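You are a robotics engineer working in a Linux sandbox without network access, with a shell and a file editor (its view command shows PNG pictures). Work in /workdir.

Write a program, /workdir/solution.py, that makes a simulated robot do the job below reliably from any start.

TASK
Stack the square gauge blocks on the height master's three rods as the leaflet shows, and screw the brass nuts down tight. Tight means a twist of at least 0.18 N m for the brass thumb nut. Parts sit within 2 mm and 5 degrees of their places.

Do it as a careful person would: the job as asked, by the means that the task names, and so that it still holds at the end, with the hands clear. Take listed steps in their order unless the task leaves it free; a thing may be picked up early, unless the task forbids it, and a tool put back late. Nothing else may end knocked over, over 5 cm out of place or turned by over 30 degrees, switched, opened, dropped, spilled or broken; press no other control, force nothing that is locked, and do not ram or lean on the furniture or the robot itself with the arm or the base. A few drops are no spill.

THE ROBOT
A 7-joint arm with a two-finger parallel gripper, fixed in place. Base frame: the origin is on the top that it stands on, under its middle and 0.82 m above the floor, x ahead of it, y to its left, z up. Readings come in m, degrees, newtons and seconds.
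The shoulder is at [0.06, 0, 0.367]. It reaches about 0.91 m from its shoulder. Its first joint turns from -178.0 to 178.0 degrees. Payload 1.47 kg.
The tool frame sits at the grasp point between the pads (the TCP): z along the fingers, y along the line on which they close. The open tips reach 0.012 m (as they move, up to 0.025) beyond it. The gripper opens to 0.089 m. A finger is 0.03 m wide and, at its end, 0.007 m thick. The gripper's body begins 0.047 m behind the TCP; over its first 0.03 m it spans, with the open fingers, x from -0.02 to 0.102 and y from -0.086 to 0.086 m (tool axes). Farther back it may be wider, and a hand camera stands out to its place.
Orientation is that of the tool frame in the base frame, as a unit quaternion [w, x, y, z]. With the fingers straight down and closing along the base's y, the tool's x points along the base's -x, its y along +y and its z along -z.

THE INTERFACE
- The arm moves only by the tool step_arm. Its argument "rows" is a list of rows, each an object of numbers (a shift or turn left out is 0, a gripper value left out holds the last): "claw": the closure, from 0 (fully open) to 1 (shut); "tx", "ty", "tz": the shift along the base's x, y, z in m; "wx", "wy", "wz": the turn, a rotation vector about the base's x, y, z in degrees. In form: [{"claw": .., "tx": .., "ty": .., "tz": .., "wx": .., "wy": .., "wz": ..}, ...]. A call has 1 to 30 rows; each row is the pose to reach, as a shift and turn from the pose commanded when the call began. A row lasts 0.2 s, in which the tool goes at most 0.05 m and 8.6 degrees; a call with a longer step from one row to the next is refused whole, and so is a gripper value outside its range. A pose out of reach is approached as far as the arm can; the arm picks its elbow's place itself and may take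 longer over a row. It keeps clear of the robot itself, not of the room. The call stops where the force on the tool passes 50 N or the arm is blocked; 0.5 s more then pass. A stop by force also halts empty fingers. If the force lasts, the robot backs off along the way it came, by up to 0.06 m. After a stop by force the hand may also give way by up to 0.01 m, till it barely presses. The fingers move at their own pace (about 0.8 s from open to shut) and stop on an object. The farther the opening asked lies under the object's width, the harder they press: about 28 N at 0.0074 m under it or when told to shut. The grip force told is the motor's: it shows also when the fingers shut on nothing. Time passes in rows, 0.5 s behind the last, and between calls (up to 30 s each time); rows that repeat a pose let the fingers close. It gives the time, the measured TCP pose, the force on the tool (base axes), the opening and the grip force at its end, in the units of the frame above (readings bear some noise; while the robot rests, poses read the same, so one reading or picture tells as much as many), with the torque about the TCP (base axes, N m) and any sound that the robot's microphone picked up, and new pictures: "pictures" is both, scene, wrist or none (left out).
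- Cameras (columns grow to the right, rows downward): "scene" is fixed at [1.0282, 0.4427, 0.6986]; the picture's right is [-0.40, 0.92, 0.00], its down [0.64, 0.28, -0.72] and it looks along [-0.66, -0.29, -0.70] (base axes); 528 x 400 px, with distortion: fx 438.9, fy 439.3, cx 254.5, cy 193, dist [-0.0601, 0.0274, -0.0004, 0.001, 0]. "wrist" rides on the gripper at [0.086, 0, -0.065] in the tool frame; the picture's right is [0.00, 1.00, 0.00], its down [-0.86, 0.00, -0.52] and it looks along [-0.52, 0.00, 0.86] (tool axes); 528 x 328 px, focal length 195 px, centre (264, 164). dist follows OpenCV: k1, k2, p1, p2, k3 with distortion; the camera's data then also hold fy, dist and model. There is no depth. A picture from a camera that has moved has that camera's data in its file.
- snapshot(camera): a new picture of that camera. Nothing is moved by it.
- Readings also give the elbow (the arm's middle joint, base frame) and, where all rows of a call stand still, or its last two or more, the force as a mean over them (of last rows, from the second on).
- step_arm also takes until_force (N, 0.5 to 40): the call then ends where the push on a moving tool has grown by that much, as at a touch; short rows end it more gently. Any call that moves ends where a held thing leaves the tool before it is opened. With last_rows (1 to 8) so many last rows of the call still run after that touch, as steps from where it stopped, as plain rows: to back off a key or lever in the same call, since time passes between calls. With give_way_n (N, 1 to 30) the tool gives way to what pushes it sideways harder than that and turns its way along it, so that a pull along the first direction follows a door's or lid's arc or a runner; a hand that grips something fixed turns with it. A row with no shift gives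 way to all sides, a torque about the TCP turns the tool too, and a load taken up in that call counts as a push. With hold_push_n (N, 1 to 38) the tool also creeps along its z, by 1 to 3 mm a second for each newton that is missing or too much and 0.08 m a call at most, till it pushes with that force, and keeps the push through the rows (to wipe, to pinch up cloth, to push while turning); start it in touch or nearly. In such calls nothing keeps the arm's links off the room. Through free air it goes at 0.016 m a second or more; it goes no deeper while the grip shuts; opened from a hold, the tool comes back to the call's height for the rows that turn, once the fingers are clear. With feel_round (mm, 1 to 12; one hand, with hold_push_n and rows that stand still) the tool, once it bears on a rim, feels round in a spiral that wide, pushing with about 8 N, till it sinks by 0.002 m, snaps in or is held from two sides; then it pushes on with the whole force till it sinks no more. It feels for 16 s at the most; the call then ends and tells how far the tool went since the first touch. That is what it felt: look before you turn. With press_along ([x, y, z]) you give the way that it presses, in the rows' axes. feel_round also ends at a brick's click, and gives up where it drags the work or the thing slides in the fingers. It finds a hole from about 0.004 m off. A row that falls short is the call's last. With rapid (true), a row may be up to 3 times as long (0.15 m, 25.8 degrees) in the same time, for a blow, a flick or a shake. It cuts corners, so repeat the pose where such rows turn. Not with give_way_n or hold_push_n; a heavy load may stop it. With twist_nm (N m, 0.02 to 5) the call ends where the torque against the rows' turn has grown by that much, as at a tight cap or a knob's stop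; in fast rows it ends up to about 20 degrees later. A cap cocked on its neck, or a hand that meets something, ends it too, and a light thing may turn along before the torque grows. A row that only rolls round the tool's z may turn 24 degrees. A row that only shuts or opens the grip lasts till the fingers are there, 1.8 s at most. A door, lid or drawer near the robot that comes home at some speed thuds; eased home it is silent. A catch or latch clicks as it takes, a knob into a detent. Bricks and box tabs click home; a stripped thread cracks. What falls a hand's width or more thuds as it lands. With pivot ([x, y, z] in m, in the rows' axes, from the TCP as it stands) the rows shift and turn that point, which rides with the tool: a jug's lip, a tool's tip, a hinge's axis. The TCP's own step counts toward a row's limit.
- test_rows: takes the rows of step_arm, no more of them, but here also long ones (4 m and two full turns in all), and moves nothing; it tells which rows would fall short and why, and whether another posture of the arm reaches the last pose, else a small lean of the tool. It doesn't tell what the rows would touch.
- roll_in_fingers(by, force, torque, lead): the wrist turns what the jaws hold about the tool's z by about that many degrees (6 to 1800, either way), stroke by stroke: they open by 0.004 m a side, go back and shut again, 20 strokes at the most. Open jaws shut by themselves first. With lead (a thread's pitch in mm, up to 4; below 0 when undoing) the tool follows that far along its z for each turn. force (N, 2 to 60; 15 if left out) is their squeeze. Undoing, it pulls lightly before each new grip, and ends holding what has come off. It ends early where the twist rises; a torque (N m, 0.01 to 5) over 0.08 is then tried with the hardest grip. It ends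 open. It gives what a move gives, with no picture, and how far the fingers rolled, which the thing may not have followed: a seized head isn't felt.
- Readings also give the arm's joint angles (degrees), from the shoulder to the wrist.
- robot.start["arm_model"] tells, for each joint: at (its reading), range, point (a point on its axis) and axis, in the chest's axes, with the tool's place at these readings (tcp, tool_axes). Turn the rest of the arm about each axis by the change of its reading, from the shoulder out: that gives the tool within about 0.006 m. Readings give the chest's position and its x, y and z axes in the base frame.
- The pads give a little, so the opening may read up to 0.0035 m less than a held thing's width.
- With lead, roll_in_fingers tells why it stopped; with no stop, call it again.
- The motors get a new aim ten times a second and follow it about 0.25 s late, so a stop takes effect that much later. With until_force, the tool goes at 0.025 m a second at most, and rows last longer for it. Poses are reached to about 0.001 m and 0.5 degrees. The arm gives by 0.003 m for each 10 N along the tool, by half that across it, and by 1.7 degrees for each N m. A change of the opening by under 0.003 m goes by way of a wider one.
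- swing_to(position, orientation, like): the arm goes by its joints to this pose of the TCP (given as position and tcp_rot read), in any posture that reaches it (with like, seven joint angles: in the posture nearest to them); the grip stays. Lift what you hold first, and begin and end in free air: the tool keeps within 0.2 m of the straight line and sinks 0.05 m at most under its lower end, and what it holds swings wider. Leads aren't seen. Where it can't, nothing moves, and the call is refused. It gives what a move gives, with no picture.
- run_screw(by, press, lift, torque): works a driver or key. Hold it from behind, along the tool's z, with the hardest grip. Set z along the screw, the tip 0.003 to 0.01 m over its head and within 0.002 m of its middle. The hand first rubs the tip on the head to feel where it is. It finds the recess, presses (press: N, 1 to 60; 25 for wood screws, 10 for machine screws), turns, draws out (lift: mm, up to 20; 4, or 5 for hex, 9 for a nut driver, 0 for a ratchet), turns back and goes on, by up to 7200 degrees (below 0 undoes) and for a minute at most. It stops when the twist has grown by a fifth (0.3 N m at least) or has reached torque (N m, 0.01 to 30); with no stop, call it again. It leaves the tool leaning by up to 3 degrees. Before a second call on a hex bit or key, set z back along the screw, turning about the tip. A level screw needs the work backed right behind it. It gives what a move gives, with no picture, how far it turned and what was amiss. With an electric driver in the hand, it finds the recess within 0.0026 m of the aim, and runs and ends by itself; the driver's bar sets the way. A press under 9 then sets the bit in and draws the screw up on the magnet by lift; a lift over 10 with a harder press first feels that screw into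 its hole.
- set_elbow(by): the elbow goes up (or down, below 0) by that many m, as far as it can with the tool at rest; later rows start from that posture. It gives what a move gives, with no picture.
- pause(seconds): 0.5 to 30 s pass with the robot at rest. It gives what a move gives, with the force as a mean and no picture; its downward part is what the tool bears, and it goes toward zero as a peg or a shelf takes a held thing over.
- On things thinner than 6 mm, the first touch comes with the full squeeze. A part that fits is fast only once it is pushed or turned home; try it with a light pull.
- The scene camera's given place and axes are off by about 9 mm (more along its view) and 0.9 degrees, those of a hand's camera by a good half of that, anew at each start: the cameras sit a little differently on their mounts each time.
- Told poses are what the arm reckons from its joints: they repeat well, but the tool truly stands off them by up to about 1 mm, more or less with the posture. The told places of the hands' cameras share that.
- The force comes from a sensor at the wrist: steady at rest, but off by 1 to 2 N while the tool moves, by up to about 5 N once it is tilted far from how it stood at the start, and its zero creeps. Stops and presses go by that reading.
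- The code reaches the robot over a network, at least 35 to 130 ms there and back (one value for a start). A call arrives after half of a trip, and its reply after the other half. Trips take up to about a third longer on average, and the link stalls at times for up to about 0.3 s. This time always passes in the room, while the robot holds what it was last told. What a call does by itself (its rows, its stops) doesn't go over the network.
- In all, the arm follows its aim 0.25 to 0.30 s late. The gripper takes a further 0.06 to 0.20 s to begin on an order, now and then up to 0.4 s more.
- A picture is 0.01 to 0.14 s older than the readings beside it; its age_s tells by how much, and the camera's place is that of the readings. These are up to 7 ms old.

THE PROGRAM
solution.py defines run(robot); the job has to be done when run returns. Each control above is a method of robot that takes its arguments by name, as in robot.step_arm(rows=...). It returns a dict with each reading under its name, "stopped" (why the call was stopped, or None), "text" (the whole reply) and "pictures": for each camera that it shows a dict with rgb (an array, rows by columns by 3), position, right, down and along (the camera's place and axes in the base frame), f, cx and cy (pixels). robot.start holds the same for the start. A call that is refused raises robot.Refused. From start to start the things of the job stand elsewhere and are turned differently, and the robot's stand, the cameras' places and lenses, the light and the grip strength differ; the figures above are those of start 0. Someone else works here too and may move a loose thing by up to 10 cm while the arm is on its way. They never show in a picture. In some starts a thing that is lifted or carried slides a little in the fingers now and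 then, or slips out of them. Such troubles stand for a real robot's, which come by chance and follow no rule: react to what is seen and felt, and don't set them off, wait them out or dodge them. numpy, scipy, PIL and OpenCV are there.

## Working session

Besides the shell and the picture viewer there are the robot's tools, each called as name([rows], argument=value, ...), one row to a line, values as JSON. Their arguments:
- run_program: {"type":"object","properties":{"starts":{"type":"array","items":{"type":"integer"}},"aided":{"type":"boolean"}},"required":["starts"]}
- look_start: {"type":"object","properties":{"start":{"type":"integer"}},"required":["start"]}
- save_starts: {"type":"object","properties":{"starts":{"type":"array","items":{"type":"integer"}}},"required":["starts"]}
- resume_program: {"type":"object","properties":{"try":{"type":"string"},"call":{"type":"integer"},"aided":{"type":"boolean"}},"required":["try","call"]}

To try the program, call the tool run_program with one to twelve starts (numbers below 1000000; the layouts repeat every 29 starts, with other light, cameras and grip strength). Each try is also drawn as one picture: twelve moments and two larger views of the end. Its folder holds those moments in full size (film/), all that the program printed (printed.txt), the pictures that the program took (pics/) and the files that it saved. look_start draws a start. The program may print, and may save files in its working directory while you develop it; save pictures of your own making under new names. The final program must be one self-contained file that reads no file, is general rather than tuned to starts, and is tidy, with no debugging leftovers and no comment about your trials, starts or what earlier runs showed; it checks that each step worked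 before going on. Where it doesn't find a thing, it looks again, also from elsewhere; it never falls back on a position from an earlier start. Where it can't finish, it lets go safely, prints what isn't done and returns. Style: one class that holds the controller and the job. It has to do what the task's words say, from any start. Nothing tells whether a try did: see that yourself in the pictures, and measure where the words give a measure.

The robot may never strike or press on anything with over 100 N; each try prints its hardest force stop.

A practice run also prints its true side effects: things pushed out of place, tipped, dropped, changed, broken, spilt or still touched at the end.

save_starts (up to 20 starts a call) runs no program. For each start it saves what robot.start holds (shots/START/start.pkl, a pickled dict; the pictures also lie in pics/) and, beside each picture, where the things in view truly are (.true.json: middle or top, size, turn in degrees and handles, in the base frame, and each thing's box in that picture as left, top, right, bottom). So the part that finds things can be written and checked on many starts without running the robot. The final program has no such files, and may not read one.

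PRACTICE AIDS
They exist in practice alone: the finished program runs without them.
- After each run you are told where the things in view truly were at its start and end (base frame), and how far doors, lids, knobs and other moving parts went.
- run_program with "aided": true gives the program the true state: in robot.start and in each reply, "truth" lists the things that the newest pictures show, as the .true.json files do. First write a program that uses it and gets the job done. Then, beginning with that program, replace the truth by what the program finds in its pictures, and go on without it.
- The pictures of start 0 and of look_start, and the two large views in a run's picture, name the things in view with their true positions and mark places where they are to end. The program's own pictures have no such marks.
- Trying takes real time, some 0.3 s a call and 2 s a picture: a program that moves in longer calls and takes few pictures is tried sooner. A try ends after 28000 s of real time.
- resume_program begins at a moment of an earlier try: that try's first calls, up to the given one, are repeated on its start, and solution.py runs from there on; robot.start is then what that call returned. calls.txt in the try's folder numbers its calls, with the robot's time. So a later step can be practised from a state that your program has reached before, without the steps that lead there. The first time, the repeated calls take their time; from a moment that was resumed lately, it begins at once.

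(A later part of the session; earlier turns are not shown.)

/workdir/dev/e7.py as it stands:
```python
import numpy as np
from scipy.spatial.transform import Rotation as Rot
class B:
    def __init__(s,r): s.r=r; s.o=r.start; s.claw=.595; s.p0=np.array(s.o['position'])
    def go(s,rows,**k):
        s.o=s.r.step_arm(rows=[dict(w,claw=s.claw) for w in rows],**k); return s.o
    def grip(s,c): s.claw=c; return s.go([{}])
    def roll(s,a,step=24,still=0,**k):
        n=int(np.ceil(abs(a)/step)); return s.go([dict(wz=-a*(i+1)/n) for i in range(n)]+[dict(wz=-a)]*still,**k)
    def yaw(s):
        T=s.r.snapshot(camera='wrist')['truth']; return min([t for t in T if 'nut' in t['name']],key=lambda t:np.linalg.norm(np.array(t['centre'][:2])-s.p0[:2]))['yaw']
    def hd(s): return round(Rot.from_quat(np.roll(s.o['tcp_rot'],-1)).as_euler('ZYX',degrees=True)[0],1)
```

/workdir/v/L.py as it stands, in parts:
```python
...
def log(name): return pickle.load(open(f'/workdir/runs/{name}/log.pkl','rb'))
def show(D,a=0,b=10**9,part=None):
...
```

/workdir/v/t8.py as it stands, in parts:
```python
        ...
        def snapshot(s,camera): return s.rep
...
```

resume_program(try="015_start1", call=250, aided=true)

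```text
start 1: the program crashed; ended at 539 s after 107 calls; force stops 0; side effects: hm nut0 is still touched; picture: runs/019_start1/film.png
truly, at the start (base frame, m): master base middle [0.523, -0.252, 0.07], turned 78.0 degrees; square steel block middle [0.266, -0.217, 0.01], turned -16.0 degrees; square ceramic block middle [0.666, -0.231, 0.008], turned 104.0 degrees; square carbide block middle [0.621, -0.079, 0.005], turned -75.0 degrees; square steel block middle [0.724, -0.019, 0.015], turned -125.0 degrees; square ceramic block middle [0.384, -0.267, 0.013], turned 67.0 degrees; square carbide block middle [0.717, -0.077, 0.008], turned 97.0 degrees; square steel block middle [0.796, -0.042, 0.025], turned -94.0 degrees; square ceramic block middle [0.665, -0.278, 0.018], turned -55.0 degrees; square carbide block middle [0.73, -0.185, 0.01], turned -74.0 degrees; brass thumb nut middle [0.354, -0.196, 0.007], turned 44.0 degrees; brass thumb nut middle [0.43, -0.164, 0.007], turned 72.0 degrees; brass thumb nut middle [0.787, -0.284, 0.007], turned -21.0 degrees
truly, at the end (base frame, m): master base middle [0.511, -0.244, 0.07], turned 70.0 degrees; square steel block middle [0.488, -0.308, 0.033], turned -20.0 degrees; square ceramic block middle [0.488, -0.308, 0.05], turned 69.0 degrees; square carbide block middle [0.488, -0.308, 0.063], turned -111.0 degrees; square steel block middle [0.511, -0.244, 0.038], turned 160.0 degrees; square ceramic block middle [0.511, -0.244, 0.066], turned 70.0 degrees; square carbide block middle [0.511, -0.244, 0.086], turned 70.0 degrees; square steel block middle [0.534, -0.18, 0.048], turned -111.0 degrees; square ceramic block middle [0.534, -0.18, 0.091], turned -21.0 degrees; square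 carbide block middle [0.534, -0.18, 0.118], turned -111.0 degrees; brass thumb nut middle [0.488, -0.308, 0.075], turned -8.0 degrees; brass thumb nut middle [0.43, -0.164, 0.007], turned 72.0 degrees; brass thumb nut middle [0.787, -0.284, 0.007], turned -21.0 degrees; leaflet middle [0.42, 0.08, 0.133], turned 4.0 degrees
17.0
std [(11.0, 0.14, 28.2, ''), (10.0, 0.14, 27.7, '')]
fast [(9.0, 0.13, 27.4, ''), (8.0, 0.19, 27.9, '')]
slow [(7.0, 0.18, 28.0, ''), (6.0, 0.24, 27.6, '')]
deep [(5.0, 0.17, 27.1, ''), (4.0, 0.15, 27.0, '')]
shallow [(3.0, 0.15, 27.8, ''), (2.0, 0.15, 27.3, '')]
edge+ [(1.0, 0.09, 27.0, ''), (0.0, 0.14, 28.2, '')]
edge- [(2.0, -0.05, 22.0, ''), (1.0, 0.01, 22.9, 'stopped in row 23: the held th')]
rif [(-8.0, 0.0, 20.7, 'the grip shut on nothing'), (-7.0, -0.03, 21.1, 'the jaws are shut, and hold no')]
Traceback (most recent call last):
  File "solution.py", line 28, in run
    trial('rif',rif=dict(force=60,torque=.5,lead=1)); trial('tilt',tilt=15,dz=.003,a=40)
                                                      ~~~~~^^^^^^^^^^^^^^^^^^^^^^^^^^^^^
  File "solution.py", line 18, in trial
    b.grip(.595); b.roll(b.hd()-130)
                  ~~~~~~^^^^^^^^^^^^
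  File "solution.py", line 9, in roll
    n=int(np.ceil(abs(a)/step)); return s.go([dict(wz=-a*(i+1)/n) for i in range(n)]+[dict(wz=-a)]*still,**k)
                                        ~~~~^^^^^^^^^^^^^^^^^^^^^^^^^^^^^^^^^^^^^^^^^^^^^^^^^^^^^^^^^^^^^^^^^
  File "solution.py", line 6, in go
    s.o=s.r.step_arm(rows=[dict(w,claw=s.claw) for w in rows],**k); return s.o
        ~~~~~~~~~~~~^^^^^^^^^^^^^^^^^^^^^^^^^^^^^^^^^^^^^^^^^^^^^^
Refused: row 1 steps farther than a row can; nothing moved
```

```bash
cd /workdir; cat dev/e7.py - > solution.py <<'E'
def run(robot):
    b=B(robot); H=b.hd()
    def regrip():
        b.grip(.595); a=(H-b.hd()+20)%360-20
        if a>1: b.roll(-a)
        b.grip(1)
    regrip()
    for tq in (.06,.08,.1,.12,.14,.16,.18):
        regrip(); h=b.hd(); y=b.yaw()
        o=b.roll(45,step=1.5,twist_nm=tq)
        print(tq,round((h-b.hd())%360,1),y,b.yaw(),o['moment'][2],(o['stopped'] or '')[:18],o.get('heard'))
    def trial(name,a,step,n,**k):
        out=[]; t=b.o['time']
        for i in range(n):
            regrip(); b.roll(a,step=step,**k); out.append((b.yaw(),b.o['moment'][2],'S' if b.o['stopped'] else ''))
        print(name,round(b.o['time']-t),out)
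    trial('std',120,4,4,twist_nm=.19); trial('short',8,2,8,twist_nm=.19); trial('slow',15,.5,4,twist_nm=.19); trial('fast',240,8,4,twist_nm=.19); trial('vfast',240,24,4,twist_nm=.19); trial('med',45,1.5,4,twist_nm=.19)
    b.grip(.595)
E
python v/L.py 015_start9 263 272 | cut -c1-170
```

```text
263 p9 screw_dow/g/twist [11] wz=260.6  | t388 [212.2, 257.6, 96.2] F[-0.2, 0.3, 0.2] Mz0.01 g36.0 
264 p9 screw_dow/g/twist/glide [1] ty=0.3,tz=0.9  | t389 [212.4, 258.0, 97.2] F[-0.1, 0.4, -0.2] Mz0.01 g36.0 
265 p9 screw_dow/g/twist/set_gap [1]   | t390 [212.3, 258.3, 97.2] F[-0.3, 1.7, 0.0] Mz0.03 g26.1 
266 p9 screw_dow/g/twist [11] tz=-0.7,wz=-260.0 twist_nm=0.08 | t393 [212.4, 257.9, 96.4] F[0.3, -0.1, 0.2] Mz-0.07 g25.5 stopped in row 11: the torque grew by the amount
      # twist -> 229.2802677090794
267 p9 screw_dow/g/twist/set_gap [1]   | t394 [212.4, 257.8, 96.4] F[-0.2, 0.3, -0.1] Mz0.00 g36.0 
268 p9 screw_dow/g/twist [10] wz=229.2  | t396 [212.7, 258.3, 96.7] F[-0.2, 0.3, -0.1] Mz-0.01 g36.0 
269 p9 screw_dow/g/twist/glide [1] tx=-0.5,ty=-0.4,tz=0.4  | t397 [212.3, 257.8, 96.2] F[-0.2, 0.1, -0.2] Mz0.00 g36.0 
270 p9 screw_dow/g/twist/set_gap [1]   | t398 [212.3, 258.1, 97.1] F[-0.1, 1.6, 2.6] Mz0.04 g26.1 
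271 p9 screw_dow/g/twist [25] tz=-0.3,wz=-100.0 twist_nm=0.19999999999999998 | t408 [212.5, 257.8, 97.0] F[2.9, 0.7, -0.1] Mz0.11 g25.5 
      # twist -> 99.99611644534252
272 p9 screw_dow/g/twist/set_gap [1]   | t409 [211.5, 258.1, 96.7] F[-0.3, 0.3, -0.1] Mz0.00 g36.0 
```

resume_program(try="015_start9", call=269, aided=true)

```text
start 9: the program ran to its end; ended at 721 s after 182 calls; force stops 0; side effects: none; picture: runs/020_start9/film.png
truly, at the start (base frame, m): master base middle [0.205, 0.325, 0.07], turned 97.0 degrees; square steel block middle [0.3, 0.399, 0.01], turned 143.0 degrees; square ceramic block middle [0.259, 0.48, 0.008], turned 122.0 degrees; square carbide block middle [0.102, 0.342, 0.005], turned 166.0 degrees; square steel block middle [0.181, 0.495, 0.015], turned -105.0 degrees; square ceramic block middle [0.217, 0.155, 0.013], turned 71.0 degrees; square carbide block middle [0.105, 0.62, 0.008], turned -99.0 degrees; square steel block middle [0.162, 0.583, 0.025], turned 41.0 degrees; square ceramic block middle [0.12, 0.28, 0.018], turned 95.0 degrees; square carbide block middle [0.31, 0.5, 0.01], turned -138.0 degrees; brass thumb nut middle [0.166, 0.185, 0.007], turned -98.0 degrees; brass thumb nut middle [0.231, 0.538, 0.007], turned 171.0 degrees; brass thumb nut middle [0.124, 0.47, 0.007], turned 13.0 degrees; leaflet middle [-0.031, 0.451, 0.133], turned 89.0 degrees
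truly, at the end (base frame, m): master base middle [0.205, 0.325, 0.07], turned 96.0 degrees; square steel block middle [0.213, 0.257, 0.033], turned -174.0 degrees; square ceramic block middle [0.212, 0.257, 0.05], turned 95.0 degrees; square carbide block middle [0.213, 0.257, 0.063], turned -174.0 degrees; square steel block middle [0.205, 0.325, 0.038], turned -174.0 degrees; square ceramic block middle [0.204, 0.325, 0.066], turned 96.0 degrees; square carbide block middle [0.205, 0.325, 0.086], turned 6.0 degrees; square steel block middle [0.197, 0.393, 0.048], turned 6.0 degrees; square ceramic block middle [0.197, 0.393, 0.091], turned 97.0 degrees; square carbide block middle [0.197, 0.392, 0.118], turned -174.0 degrees; brass thumb nut middle [0.166, 0.185, 0.007], turned -98.0 degrees; brass thumb nut middle [0.231, 0.538, 0.007], turned 171.0 degrees; brass thumb nut middle [0.212, 0.257, 0.075], turned -9.0 degrees; leaflet middle [-0.031, 0.451, 0.133], turned 89.0 degrees
0.06 0.6 27.0 28.0 -0.08 stopped in row 2:  None
0.08 0.5 28.0 27.0 -0.03 stopped in row 2:  None
0.1 3.2 27.0 24.0 -0.02 stopped in row 3:  None
0.12 24.7 24.0 11.0 -0.04 stopped in row 18: None
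0.14 10.4 11.0 11.0 -0.06 stopped in row 8:  None
0.16 12.0 11.0 10.0 -0.04 stopped in row 9:  None
0.18 44.8 10.0 8.0 0.12  None
std 56 [(6.0, 0.06, ''), (4.0, 0.13, ''), (2.0, 0.08, ''), (1.0, 0.1, '')]
short 43 [(0.0, 0.14, ''), (0.0, 0.13, ''), (0.0, -0.05, 'S'), (0.0, -0.09, 'S'), (-1.0, 0.15, ''), (-1.0, 0.17, ''), (-1.0, -0.03, 'S'), (-2.0, 0.17, '')]
slow 54 [(-3.0, 0.0, ''), (-4.0, 0.12, ''), (-5.0, 0.12, ''), (-6.0, 0.12, '')]
fast 48 [(-6.0, -0.09, 'S'), (-7.0, 0.11, ''), (-9.0, 0.08, ''), (-9.0, -0.07, 'S')]
vfast 20 [(-8.0, -0.09, 'S'), (-8.0, -0.08, 'S'), (-7.0, -0.07, 'S'), (-8.0, 0.11, '')]
med 49 [(-8.0, 0.15, ''), (-9.0, 0.14, ''), (-9.0, -0.08, 'S'), (-9.0, 0.1, '')]
```

```bash
cd /workdir; cat dev/e7.py - > solution.py <<'E'
def run(robot):
    b=B(robot); H=b.hd(); gone=[0]
    def rel():
        T=robot.snapshot(camera='wrist')['truth']; n=min([t for t in T if 'nut' in t['name']],key=lambda t:np.linalg.norm(np.array(t['centre'][:2])-b.p0[:2]))['yaw']
        return int(n),int([t for t in T if 'base' in t['name']][0]['yaw'])
    def regrip():
        b.grip(.595)
        if gone[0]: b.roll(-gone[0])
        gone[0]=0; b.go([dict(zip(('tx','ty','tz'),(b.p0-b.o['position']).tolist()))]); b.grip(1)
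    for step in (2,.5,2,1,4,.25,2,8,1,2):
        regrip(); t=b.o['time']; M=[]
        for i in range(5):
            if gone[0]+30*step>250: regrip()
            b.roll(30*step,step=step); gone[0]+=30*step; M.append(b.o['moment'][2])
        print(step,round(b.o['time']-t),rel(),M,b.o['wrist_force'])
    b.grip(.595)
E
```

```text
(no output)
```

resume_program(try="015_start9", call=269, aided=true)

```text
start 9: the program ran to its end; ended at 834 s after 140 calls; force stops 0; side effects: none; picture: runs/021_start9/film.png
truly, at the start (base frame, m): master base middle [0.205, 0.325, 0.07], turned 97.0 degrees; square steel block middle [0.3, 0.399, 0.01], turned 143.0 degrees; square ceramic block middle [0.259, 0.48, 0.008], turned 122.0 degrees; square carbide block middle [0.102, 0.342, 0.005], turned 166.0 degrees; square steel block middle [0.181, 0.495, 0.015], turned -105.0 degrees; square ceramic block middle [0.217, 0.155, 0.013], turned 71.0 degrees; square carbide block middle [0.105, 0.62, 0.008], turned -99.0 degrees; square steel block middle [0.162, 0.583, 0.025], turned 41.0 degrees; square ceramic block middle [0.12, 0.28, 0.018], turned 95.0 degrees; square carbide block middle [0.31, 0.5, 0.01], turned -138.0 degrees; brass thumb nut middle [0.166, 0.185, 0.007], turned -98.0 degrees; brass thumb nut middle [0.231, 0.538, 0.007], turned 171.0 degrees; brass thumb nut middle [0.124, 0.47, 0.007], turned 13.0 degrees; leaflet middle [-0.031, 0.451, 0.133], turned 89.0 degrees
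truly, at the end (base frame, m): master base middle [0.205, 0.325, 0.07], turned 96.0 degrees; square steel block middle [0.213, 0.257, 0.033], turned -174.0 degrees; square ceramic block middle [0.212, 0.257, 0.05], turned 95.0 degrees; square carbide block middle [0.213, 0.257, 0.063], turned -174.0 degrees; square steel block middle [0.205, 0.326, 0.038], turned -174.0 degrees; square ceramic block middle [0.205, 0.325, 0.066], turned 96.0 degrees; square carbide block middle [0.205, 0.325, 0.086], turned 6.0 degrees; square steel block middle [0.197, 0.393, 0.048], turned 6.0 degrees; square ceramic block middle [0.197, 0.393, 0.091], turned 97.0 degrees; square carbide block middle [0.197, 0.392, 0.118], turned -174.0 degrees; brass thumb nut middle [0.166, 0.185, 0.007], turned -98.0 degrees; brass thumb nut middle [0.231, 0.538, 0.007], turned 171.0 degrees; brass thumb nut middle [0.212, 0.258, 0.075], turned -14.0 degrees; leaflet middle [-0.031, 0.451, 0.133], turned 89.0 degrees
2 39 (4, 97) [0.09, 0.12, 0.12, 0.13, 0.11] [0.0, 0.1, 0.1]
0.5 33 (1, 97) [0.06, 0.11, 0.12, 0.11, 0.13] [-0.3, -0.4, 0.4]
2 38 (-3, 97) [0.11, 0.1, 0.13, 0.09, 0.07] [0.5, 1.1, 3.9]
1 33 (-5, 97) [0.1, 0.08, 0.14, 0.1, 0.11] [0.1, -0.3, 0.1]
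4 45 (-8, 97) [0.09, 0.14, 0.11, 0.11, 0.11] [-0.4, 0.3, 0.0]
0.25 33 (-9, 96) [0.13, 0.13, 0.1, 0.12, 0.09] [-0.3, -0.4, 0.8]
2 39 (-10, 96) [0.12, 0.09, 0.08, 0.14, 0.13] [-0.7, -1.2, 1.7]
8 56 (-12, 96) [0.1, 0.06, 0.12, 0.11, 0.16] [-0.3, -0.1, -0.3]
1 33 (-13, 96) [0.1, 0.11, 0.14, 0.11, 0.17] [-3.0, 1.4, 1.0]
2 39 (-14, 96) [0.11, 0.09, 0.11, 0.13, 0.16] [-0.3, -0.4, 0.4]
```

```bash
cd /workdir; python v/L.py 015_start4 0 9999 11 | grep -v "search\|^      #" | cut -c1-200 | head -30; python v/L.py 015_start6 0 9999 1 | cut -c1-200 | head -18;  python v/L.py 015_start7 0 9999 5 | cut -c1-200 | head -18; grep -l "held thing left" runs/015*/calls.txt; python - <<'E'
import sys,glob; sys.path.insert(0,'/workdir/v')
from L import *
for f in sorted(glob.glob('/workdir/runs/015_start*/log.pkl')):
    D=log(f.split('/')[-2]); L=[e for e in D['log'] if e['call']!='say']
    print(f.split('/')[-2],'slips',[(k+1,e['part']) for k,e in enumerate(L) if 'held thing' in str(e.get('reply',{}).get('stopped'))],'refused',[(k+1,e['part']) for k,e in enumerate(L) if 'refused' in e],'search',sorted({e['part'] for e in L if 'search' in e['stack']}),'probes',[sum(1 for e in L if e['part']==p and 'start_on_rod' in e['stack'] and e['kw'].get('until_force')==4) for p in range(12)],'slide',[sum(1 for e in L if e['part']==p and 'slide_down' in e['stack'] and 'until_force' in e['kw']) for p in range(9)])
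E
```

```text
403 p11 g/pick_up/g/approach/travel swing_to | t664 [241.9, 84.3, 99.1] F[0.1, 0.5, 1.6] Mz0.00 g35.5 
404 p11 g/pick_up/g/look_agai/snap snapshot
405 p11 g/pick_up/glide [1]   | t665 [241.9, 84.2, 99.0] F[-0.1, 0.4, 1.1] Mz0.00 g35.5 
406 p11 g/pick_up/glide [2] tx=-12.8,ty=-7.2,tz=-68.2 until_force=6 | t667 [236.8, 81.8, 75.2] F[-0.2, 0.8, 1.1] Mz0.01 g35.5 
407 p11 g/pick_up [2] tx=12.6,ty=7.3,tz=68.5  | t668 [249.6, 89.2, 143.4] F[-0.1, 0.8, 1.1] Mz0.00 g35.5 
423 p11 g/pick_up/set_gap [1]   | t699 [363.9, 204.1, 147.7] F[-0.2, 0.9, 1.0] Mz-0.02 g36.0 
424 p11 g/pick_up/g/approach/travel swing_to | t701 [241.7, 84.4, 98.7] F[0.0, 1.1, 0.9] Mz0.01 g36.0 
425 p11 g/pick_up/g/look_agai/snap snapshot
426 p11 g/pick_up/glide [1] tz=0.5  | t702 [241.7, 84.6, 98.8] F[0.1, 1.3, 0.8] Mz0.02 g36.0 
427 p11 g/pick_up/glide [2] tx=-12.7,ty=-7.6,tz=-68.0 until_force=6 | t704 [236.9, 82.0, 76.2] F[0.0, 0.9, 0.8] Mz0.00 g36.0 
428 p11 g/pick_up [2] tx=12.6,ty=7.3,tz=68.5  | t705 [249.9, 89.9, 145.7] F[0.3, 1.1, 1.1] Mz0.00 g36.0 
441 p11 g/pick_up/set_gap [1]   | t733 [250.2, 143.1, 111.0] F[-0.4, 0.6, 1.5] Mz0.05 g36.0 
442 p11 g/pick_up/g/approach/travel swing_to | t735 [241.7, 84.4, 99.0] F[-0.2, 0.7, 1.1] Mz0.00 g36.0 
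443 p11 g/pick_up/g/look_agai/snap snapshot
444 p11 g/pick_up/glide [1]   | t736 [241.7, 84.4, 98.9] F[-0.1, 0.4, 1.2] Mz0.00 g36.0 
445 p11 g/pick_up/glide [2] tx=-12.6,ty=-7.2,tz=-68.1 until_force=6 | t737 [237.2, 81.5, 76.4] F[-0.1, 0.7, 1.3] Mz0.00 g36.0 
446 p11 g/pick_up [2] tx=12.6,ty=7.3,tz=68.5  | t738 [250.0, 89.3, 145.5] F[-0.1, 0.9, 1.2] Mz0.01 g36.0 
459 p11 g/pick_up/set_gap [1]   | t766 [249.9, 142.6, 111.0] F[-0.3, 0.8, 1.3] Mz0.06 g36.0 
460 p11 g/pick_up/g/approach/travel swing_to | t768 [241.5, 83.8, 98.5] F[-0.5, 1.1, 1.3] Mz0.01 g35.5 
461 p11 g/pick_up/g/look_agai/snap snapshot
462 p11 g/pick_up/glide [1] tx=0.5,ty=0.7,tz=0.7  | t769 [242.2, 85.3, 99.5] F[-0.2, 0.7, 1.0] Mz0.00 g35.5 
463 p11 g/pick_up/glide [2] tx=-12.8,ty=-8.1,tz=-68.7,wx=0.4 until_force=6 | t770 [237.8, 82.3, 75.9] F[-0.5, 1.3, 1.8] Mz0.02 g35.5 
464 p11 g/pick_up [2] tx=12.6,ty=7.3,tz=68.5  | t771 [250.1, 89.9, 144.2] F[0.2, 0.6, 0.9] Mz0.00 g35.5 
477 p11 g/pick_up/set_gap [1]   | t800 [251.0, 142.8, 111.0] F[-0.4, 0.7, 1.4] Mz0.05 g36.0 
478 p11 g/pick_up/g/approach/travel swing_to | t802 [241.9, 83.6, 98.9] F[-0.4, 1.1, 1.2] Mz0.01 g36.0 
479 p11 g/pick_up/g/look_agai/snap snapshot
480 p11 g/pick_up/glide [1] ty=0.9,tz=0.3  | t802 [241.9, 85.0, 99.0] F[-0.7, 0.9, 1.1] Mz0.02 g36.0 
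481 p11 g/pick_up/glide [2] tx=-12.8,ty=-7.8,tz=-68.2 until_force=6 | t804 [237.3, 82.3, 75.5] F[0.0, 0.7, 0.8] Mz0.01 g36.0 
482 p11 g/pick_up [2] tx=12.6,ty=7.3,tz=68.5  | t805 [250.1, 89.7, 144.3] F[-0.6, 1.0, 1.1] Mz0.02 g36.0 
495 p11 g/pick_up/set_gap [1]   | t833 [250.3, 143.4, 111.0] F[-0.8, 0.9, 1.1] Mz0.11 g36.0 
47 p1 g/pick_up/g/approach/travel/glide [3] tz=80.0  | t75 [427.2, 259.9, 208.2] F[0.2, -0.2, 0.2] Mz0.01 g35.7 
48 p1 g/pick_up/g/approach/travel swing_to | t77 [550.3, 450.2, 190.6] F[0.1, -0.2, 0.2] Mz-0.01 g35.7 
49 p1 g/pick_up/g/approach/travel/glide [3] ty=-0.5,tz=-80.4  | t78 [550.3, 449.6, 110.1] F[0.0, -0.1, 0.5] Mz-0.01 g35.7 
      # approach -> True
50 p1 g/pick_up/g/look_agai/snap snapshot
      # look_again -> True
51 p1 g/pick_up/glide [1] tx=0.6,wy=0.4,wz=0.3  | t79 [551.2, 448.7, 110.4] F[0.0, -0.1, 0.1] Mz0.01 g35.7 
52 p1 g/pick_up/glide [2] tx=-0.3,ty=0.7,tz=-70.2,wz=-0.4 until_force=6 | t83 [550.6, 449.2, 39.9] F[0.1, -0.1, 0.2] Mz0.00 g35.7 
53 p1 g/pick_up/set_gap [1]   | t84 [550.5, 449.1, 39.8] F[0.0, 0.2, 0.3] Mz0.00 g24.0 
54 p1 g/pick_up/g/held_hole/snap snapshot
      # held_hole -> [ 0.0001 -0.      0.    ]
55 p1 g/pick_up [4] tz=70.0  | t86 [549.6, 449.3, 109.3] F[0.1, 0.0, 0.0] Mz-0.01 g20.1 
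      # pick_up -> True
56 p1 g/put_on_ro/g/approach/travel/glide [1] tz=40.0  | t86 [550.4, 449.8, 132.6] F[0.1, 0.2, 0.4] Mz0.02 g0.0 stopped in row 1: the held thing left the tool; the commande
      # approach -> False
      # put_on_rod -> False
57 p1 g/search/inspect/look/set_gap [1]   | t88 [550.0, 449.6, 131.7] F[0.1, 0.0, 0.2] Mz0.00 g88.8 
58 p1 g/search/inspect/look/travel swing_to | t89 [562.4, 449.4, 136.8] F[0.3, 0.3, 0.2] Mz0.00 g88.8 
130 p5 g/pick_up/g/approach/travel swing_to | t188 [128.8, -427.6, 137.9] F[-0.5, 0.3, -0.3] Mz0.00 g35.5 
131 p5 g/pick_up/g/approach/travel/glide [2] tx=0.5,tz=-40.0,wy=0.4  | t189 [129.3, -428.1, 98.1] F[-0.3, -0.2, -0.2] Mz0.00 g35.5 
      # approach -> True
132 p5 g/pick_up/g/look_agai/snap snapshot
      # look_again -> True
133 p5 g/pick_up/glide [1] tx=0.4,ty=0.3,wy=-0.3,wz=-1.2  | t189 [130.2, -427.4, 97.5] F[-0.3, 0.0, 0.2] Mz0.01 g35.5 
134 p5 g/pick_up/glide [2] tx=-0.5,ty=-0.4,tz=-69.6,wy=-0.3,wz=-0.3 until_force=6 | t193 [130.0, -427.6, 28.3] F[-0.2, -0.1, 0.3] Mz0.01 g35.5 
135 p5 g/pick_up/set_gap [1]   | t194 [130.1, -427.6, 28.5] F[-0.2, -0.4, 0.4] Mz0.01 g24.0 
136 p5 g/pick_up/g/held_hole/snap snapshot
      # held_hole -> [ 0.      0.0001 -0.    ]
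137 p5 g/pick_up [4] tz=70.0  | t195 [129.5, -427.5, 98.4] F[-0.6, -0.5, -0.3] Mz0.00 g6.0 
      # pick_up -> False
138 p5 g/search/inspect/look/set_gap [1]   | t197 [129.6, -427.7, 98.3] F[-0.4, -0.4, -0.3] Mz0.00 g88.8 
139 p5 g/search/inspect/look/travel swing_to | t198 [131.7, -439.9, 136.6] F[0.0, -0.4, 0.1] Mz0.01 g88.8 
140 p5 g/search/inspect/look/snap snapshot
141 p5 g/search/inspect/look/travel swing_to | t202 [69.7, -384.5, 111.2] F[0.4, -0.6, 0.2] Mz0.01 g88.8 
142 p5 g/search/inspect/look/snap snapshot
143 p5 g/search/inspect/look/travel swing_to | t205 [141.6, -425.9, 136.6] F[-0.1, -0.1, 0.2] Mz0.00 g88.8 
015_start1 slips [] refused [] search [] probes [1, 1, 1, 1, 2, 3, 1, 2, 1, 2, 2, 1] slide [1, 1, 1, 1, 1, 1, 1, 1, 1]
015_start10 slips [] refused [] search [] probes [1, 2, 1, 1, 1, 3, 1, 1, 1, 2, 2, 1] slide [1, 1, 1, 1, 1, 1, 1, 1, 1]
015_start11 slips [] refused [] search [] probes [1, 1, 3, 1, 2, 1, 2, 2, 1, 1, 1, 1] slide [1, 1, 1, 1, 1, 1, 1, 1, 1]
015_start2 slips [] refused [] search [6] probes [2, 1, 1, 2, 2, 1, 1, 1, 1, 3, 2, 2] slide [1, 1, 1, 1, 1, 1, 1, 1, 1]
015_start4 slips [] refused [] search [0, 5, 9, 11] probes [1, 1, 1, 1, 2, 1, 1, 1, 1, 1, 1, 0] slide [1, 1, 1, 1, 1, 1, 1, 1, 1]
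015_start5 slips [] refused [(45, 0)] search [] probes [1, 1, 3, 6, 1, 1, 3, 1, 2, 1, 1, 1] slide [1, 1, 1, 1, 1, 1, 1, 1, 1]
015_start6 slips [(56, 1)] refused [] search [1] probes [1, 0, 0, 0, 0, 0, 0, 0, 0, 0, 0, 0] slide [1, 0, 0, 0, 0, 0, 0, 0, 0]
015_start7 slips [] refused [] search [5] probes [1, 2, 4, 1, 1, 0, 0, 0, 0, 0, 0, 0] slide [1, 1, 2, 1, 1, 0, 0, 0, 0]
015_start8 slips [] refused [] search [] probes [4, 1, 1, 1, 1, 1, 1, 1, 1, 1, 2, 2] slide [1, 1, 1, 1, 1, 2, 1, 1, 1]
015_start9 slips [] refused [] search [] probes [1, 1, 1, 3, 1, 2, 1, 3, 3, 2, 7, 2] slide [1, 1, 1, 1, 1, 2, 1, 1, 1]
```

```bash
cd /workdir; python - <<'E'
import sys,glob; sys.path.insert(0,'/workdir/v')
from L import *
D=log('015_start4'); L=[e for e in D['log'] if e['call']!='say']; print(L[402]['reply']['joint angles'],L[402]['kw']['like']); print(L[405]['reply']['text'][:900])
for name in ('015_start2','015_start4'):
    D=log(name); L=[e for e in D['log'] if e['call']!='say']; seen=set()
    for k,e in enumerate(L):
        if 'search' in e['stack'] and e['part'] not in seen:
            seen.add(e['part']); show(D,k-1,k)
            S=[x for x in L[:k] if x['call']=='snapshot'][-1]; P=S['parts'][e['part']]
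            if P is not None: print(P[:3,3],np.degrees(np.arctan2(P[1,0],P[0,0])),[(t['name'],t['centre'],t['yaw']) for t in S['reply']['truth'] if np.linalg.norm(t['centre']-P[:3,3])<.11])
E
```

```text
[-2.5, -9.5, 32.1, 172.4, 9.9, 28.0, 169.4] [-2.2981634078578503, -9.781794655778308, 32.00836616946179, 172.5180976629838, 10.4827541235749, 28.22918404737169, 169.0]
time: 666.7
position: [0.2368, 0.0818, 0.0752]
tcp_rot: [-0.103, -0.255, 0.961, -0.025]
wrist_force: [-0.2, 0.8, 1.1]
moment: [-0.1, -0.06, 0.01]
finger_gap: 0.0355
finger_force: 0.1
joint angles: [-6.9, -1.0, 32.5, 172.8, -0.2, 20.2, 176.0]
elbow: [0.1019, 0.023, 0.661]
out of reach, approached as far as the arm can: row 1 (row 1: joint 7 at its end (1 is at the shoulder); short by 0.011 m and 0.0 degrees)
joints allow a turn about the tool's z of: [0.0, -350.0]
chest position: [0.0001, -0.0001, 0.367]
chest axes: [[1.0, 0.0, 0.0], [0.0, 1.0, 0.0], [0.0, 0.0, 1.0]]
147 p6 g/pick_up/set_gap [1]   | t216 [282.2, -223.4, 27.7] F[-0.2, -0.3, 0.0] Mz-0.01 g36.0 
148 p6 g/pick_up [2] tz=70.0  | t217 [282.3, -222.8, 97.1] F[-0.3, -0.3, -0.1] Mz0.01 g36.0 
      # pick_up -> False
[ 0.282  -0.2229  0.005 ] -6.800000000000001 [('square steel block', [0.352, -0.17, 0.033], 90.0), ('square ceramic block', [0.352, -0.171, 0.051], 90.0), ('square carbide block', [0.283, -0.223, 0.005], 172.0), ('brass thumb nut', [0.235, -0.145, 0.007], -83.0), ('brass thumb nut', [0.372, -0.246, 0.007], 33.0)]
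45 p0 g/pick_up/g/held_hole/snap snapshot
      # held_hole -> [-0.0009 -0.0007 -0.    ]
46 p0 g/pick_up [4] tz=70.0  | t78 [306.0, 156.7, 100.8] F[0.7, 0.2, 0.4] Mz-0.01 g0.0 
      # pick_up -> False
[0.3062 0.158  0.01  ] -1.0666666666666669 [('square steel block', [0.306, 0.157, 0.01], 88.0)]
144 p5 g/pick_up/g/held_hole/snap snapshot
      # held_hole -> [-0.0011 -0.     -0.    ]
145 p5 g/pick_up [4] tz=70.0  | t225 [443.9, 166.0, 98.9] F[0.0, 0.1, 0.4] Mz-0.01 g0.0 
      # pick_up -> False
[0.4433 0.1662 0.0175] -47.13333333333335 [('master base', [0.425, 0.255, 0.07], 43.0), ('square steel block', [0.374, 0.209, 0.033], 133.0), ('square ceramic block', [0.374, 0.209, 0.051], -47.0), ('square carbide block', [0.49, 0.147, 0.005], -72.0), ('square steel block', [0.424, 0.255, 0.038], -137.0), ('square ceramic block', [0.425, 0.256, 0.066], -137.0), ('square ceramic block', [0.443, 0.166, 0.018], -47.0)]
224 p9 g/pick_up/g/held_hole/snap snapshot
      # held_hole -> [-0.0002 -0.0004  0.    ]
225 p9 g/pick_up [4] tz=70.0  | t340 [532.7, 361.5, 97.9] F[0.7, -0.1, 1.1] Mz-0.01 g0.0 
      # pick_up -> False
[0.5326 0.3615 0.007 ] 0.0 [('square steel block', [0.475, 0.302, 0.048], -47.0), ('brass thumb nut', [0.533, 0.362, 0.007], -69.0)]
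406 p11 g/pick_up/glide [2] tx=-12.8,ty=-7.2,tz=-68.2 until_force=6 | t667 [236.8, 81.8, 75.2] F[-0.2, 0.8, 1.1] Mz0.01 g35.5 
407 p11 g/pick_up [2] tx=12.6,ty=7.3,tz=68.5  | t668 [249.6, 89.2, 143.4] F[-0.1, 0.8, 1.1] Mz0.00 g35.5 
      # pick_up -> False
[0.2238 0.0744 0.007 ] 0.0 [('brass thumb nut', [0.224, 0.075, 0.007], 140.0)]
```

```bash
cd /workdir; ls; ls dev v; cat mk.sh; cat dev/ed.py; cat dev/trace.py; wc dev/sol.py
```

```text
__pycache__
dev
mk.sh
pics
runs
shots
solution.py
start0
v
dev:
common.py
core0.py
e1.py
e2.py
e3.py
e4.py
e5.py
e6.py
e7.py
ed.py
parts
see0.py
see1.py
sol.py
sol_v1.py
t1.py
trace.py

v:
L.py
a.png
b.png
c.png
cal.pkl
cal.py
cal13.pkl
d.py
hol13.pkl
leaf.py
m.py
plot.py
rods.py
sol13.pkl
stats.py
t1.py
t10.py
t11.py
t12.py
t13.py
t2.py
t3.py
t4.py
t5.py
t6.py
t7.py
t8.py
t9.py
#!/bin/bash
cd /workdir; cat dev/sol.py dev/trace.py "$@" > solution.py; python -m py_compile solution.py && echo ok
import re
s=open('/workdir/dev/sol.py').read()
def rep(a,b,n=1):
    global s
    assert s.count(a)>=1,a
    assert n==0 or s.count(a)==n,(a,s.count(a))
    s=s.replace(a,b)
def method(name,new):
    """replace a method by new text"""
    global s
    m=re.search(r'    def '+name+r'\(.*?\n(?=\n    (def |@|# ---)|\n\ndef )',s,re.S); assert m,name
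    s=s[:m.start()]+new.strip('\n')+'\n'+s[m.end():] if new else s[:m.start()]+s[m.end()+1:]
def done(): open('/workdir/dev/sol.py','w').write(s)


# ---------------- dev tracing
import sys as _sys, pickle as _pickle, traceback as _tb, time as _time
class _Proxy:
    def __init__(s, robot):
        s.r = robot; s.start = robot.start; s.Refused = robot.Refused; s.log = []; s.job = None; s.t = 0
    def __getattr__(s, name):
        def call(**kw):
            f = _sys._getframe(1); stack = []; part = None
            while f:
                if 'self' in f.f_locals and isinstance(f.f_locals['self'], HeightMasterJob):
                    stack.append(f.f_code.co_name)
                    if f.f_code.co_name == 'run' and 'part' in f.f_locals:
                        part = [p is f.f_locals['part'] for p in s.job.parts].index(True)
                f = f.f_back
            e = dict(call=name, kw=kw, stack=stack[::-1], part=part)
            j = s.job
            if j is not None:
                e['held'] = None if not j.held else j.held.pose.copy()
                e['tool0'] = j.tool.copy()
                if name == 'snapshot':
                    e['lens'] = j.lens.copy(); e['base'] = j.base; e['leaflet'] = j.leaflet; e['gap'] = j.gap
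                    e['parts'] = [None if p.pose is None else p.pose.copy() for p in j.parts]
            s.log.append(e)
            try:
                r = getattr(s.r, name)(**kw)
            except s.Refused as x:
                e['refused'] = str(x); raise
            e['reply'] = dict(r); s.t = r.get('time', s.t)
            return r
        return call
    def say(s, *a):
        s.log.append(dict(call='say', text=' '.join(map(str, a)), t=s.t))

def _traced(name, proxy):
    f = getattr(HeightMasterJob, name)
    def g(self, *a, **k):
        try:
            r = f(self, *a, **k)
        except Exception as x:
            proxy.say(name, 'raised', repr(x)); raise
        proxy.say(name, '->', r if isinstance(r, (bool, float, int, np.bool_, np.ndarray, type(None))) else '..')
        return r
    setattr(HeightMasterJob, name, g)

def run(robot):
    warnings.simplefilter("ignore", RuntimeWarning); np.set_printoptions(precision=4, suppress=True, linewidth=200)
    p = _Proxy(robot)
    for n in TRACED:
        if hasattr(HeightMasterJob, n): _traced(n, p)
    j = p.job = HeightMasterJob(p)
    try:
        PREPARE(j)
        j.run()
    except Exception:
        print(_tb.format_exc()[-900:])
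    print('t', p.t, 'calls', sum(e['call'] != 'say' for e in p.log), 'cpu', round(_time.process_time()))
    _pickle.dump(dict(log=p.log, start=robot.start, base=j.base, lens=j.lens), open('log.pkl', 'wb'))

TRACED = 'survey search pick_up put_on_rod put_down start_on_rod slide_down screw_down twist look_again held_hole allow_for_slide approach recover check_base'.split()
def PREPARE(j): pass
  971  5829 50885 dev/sol.py
```

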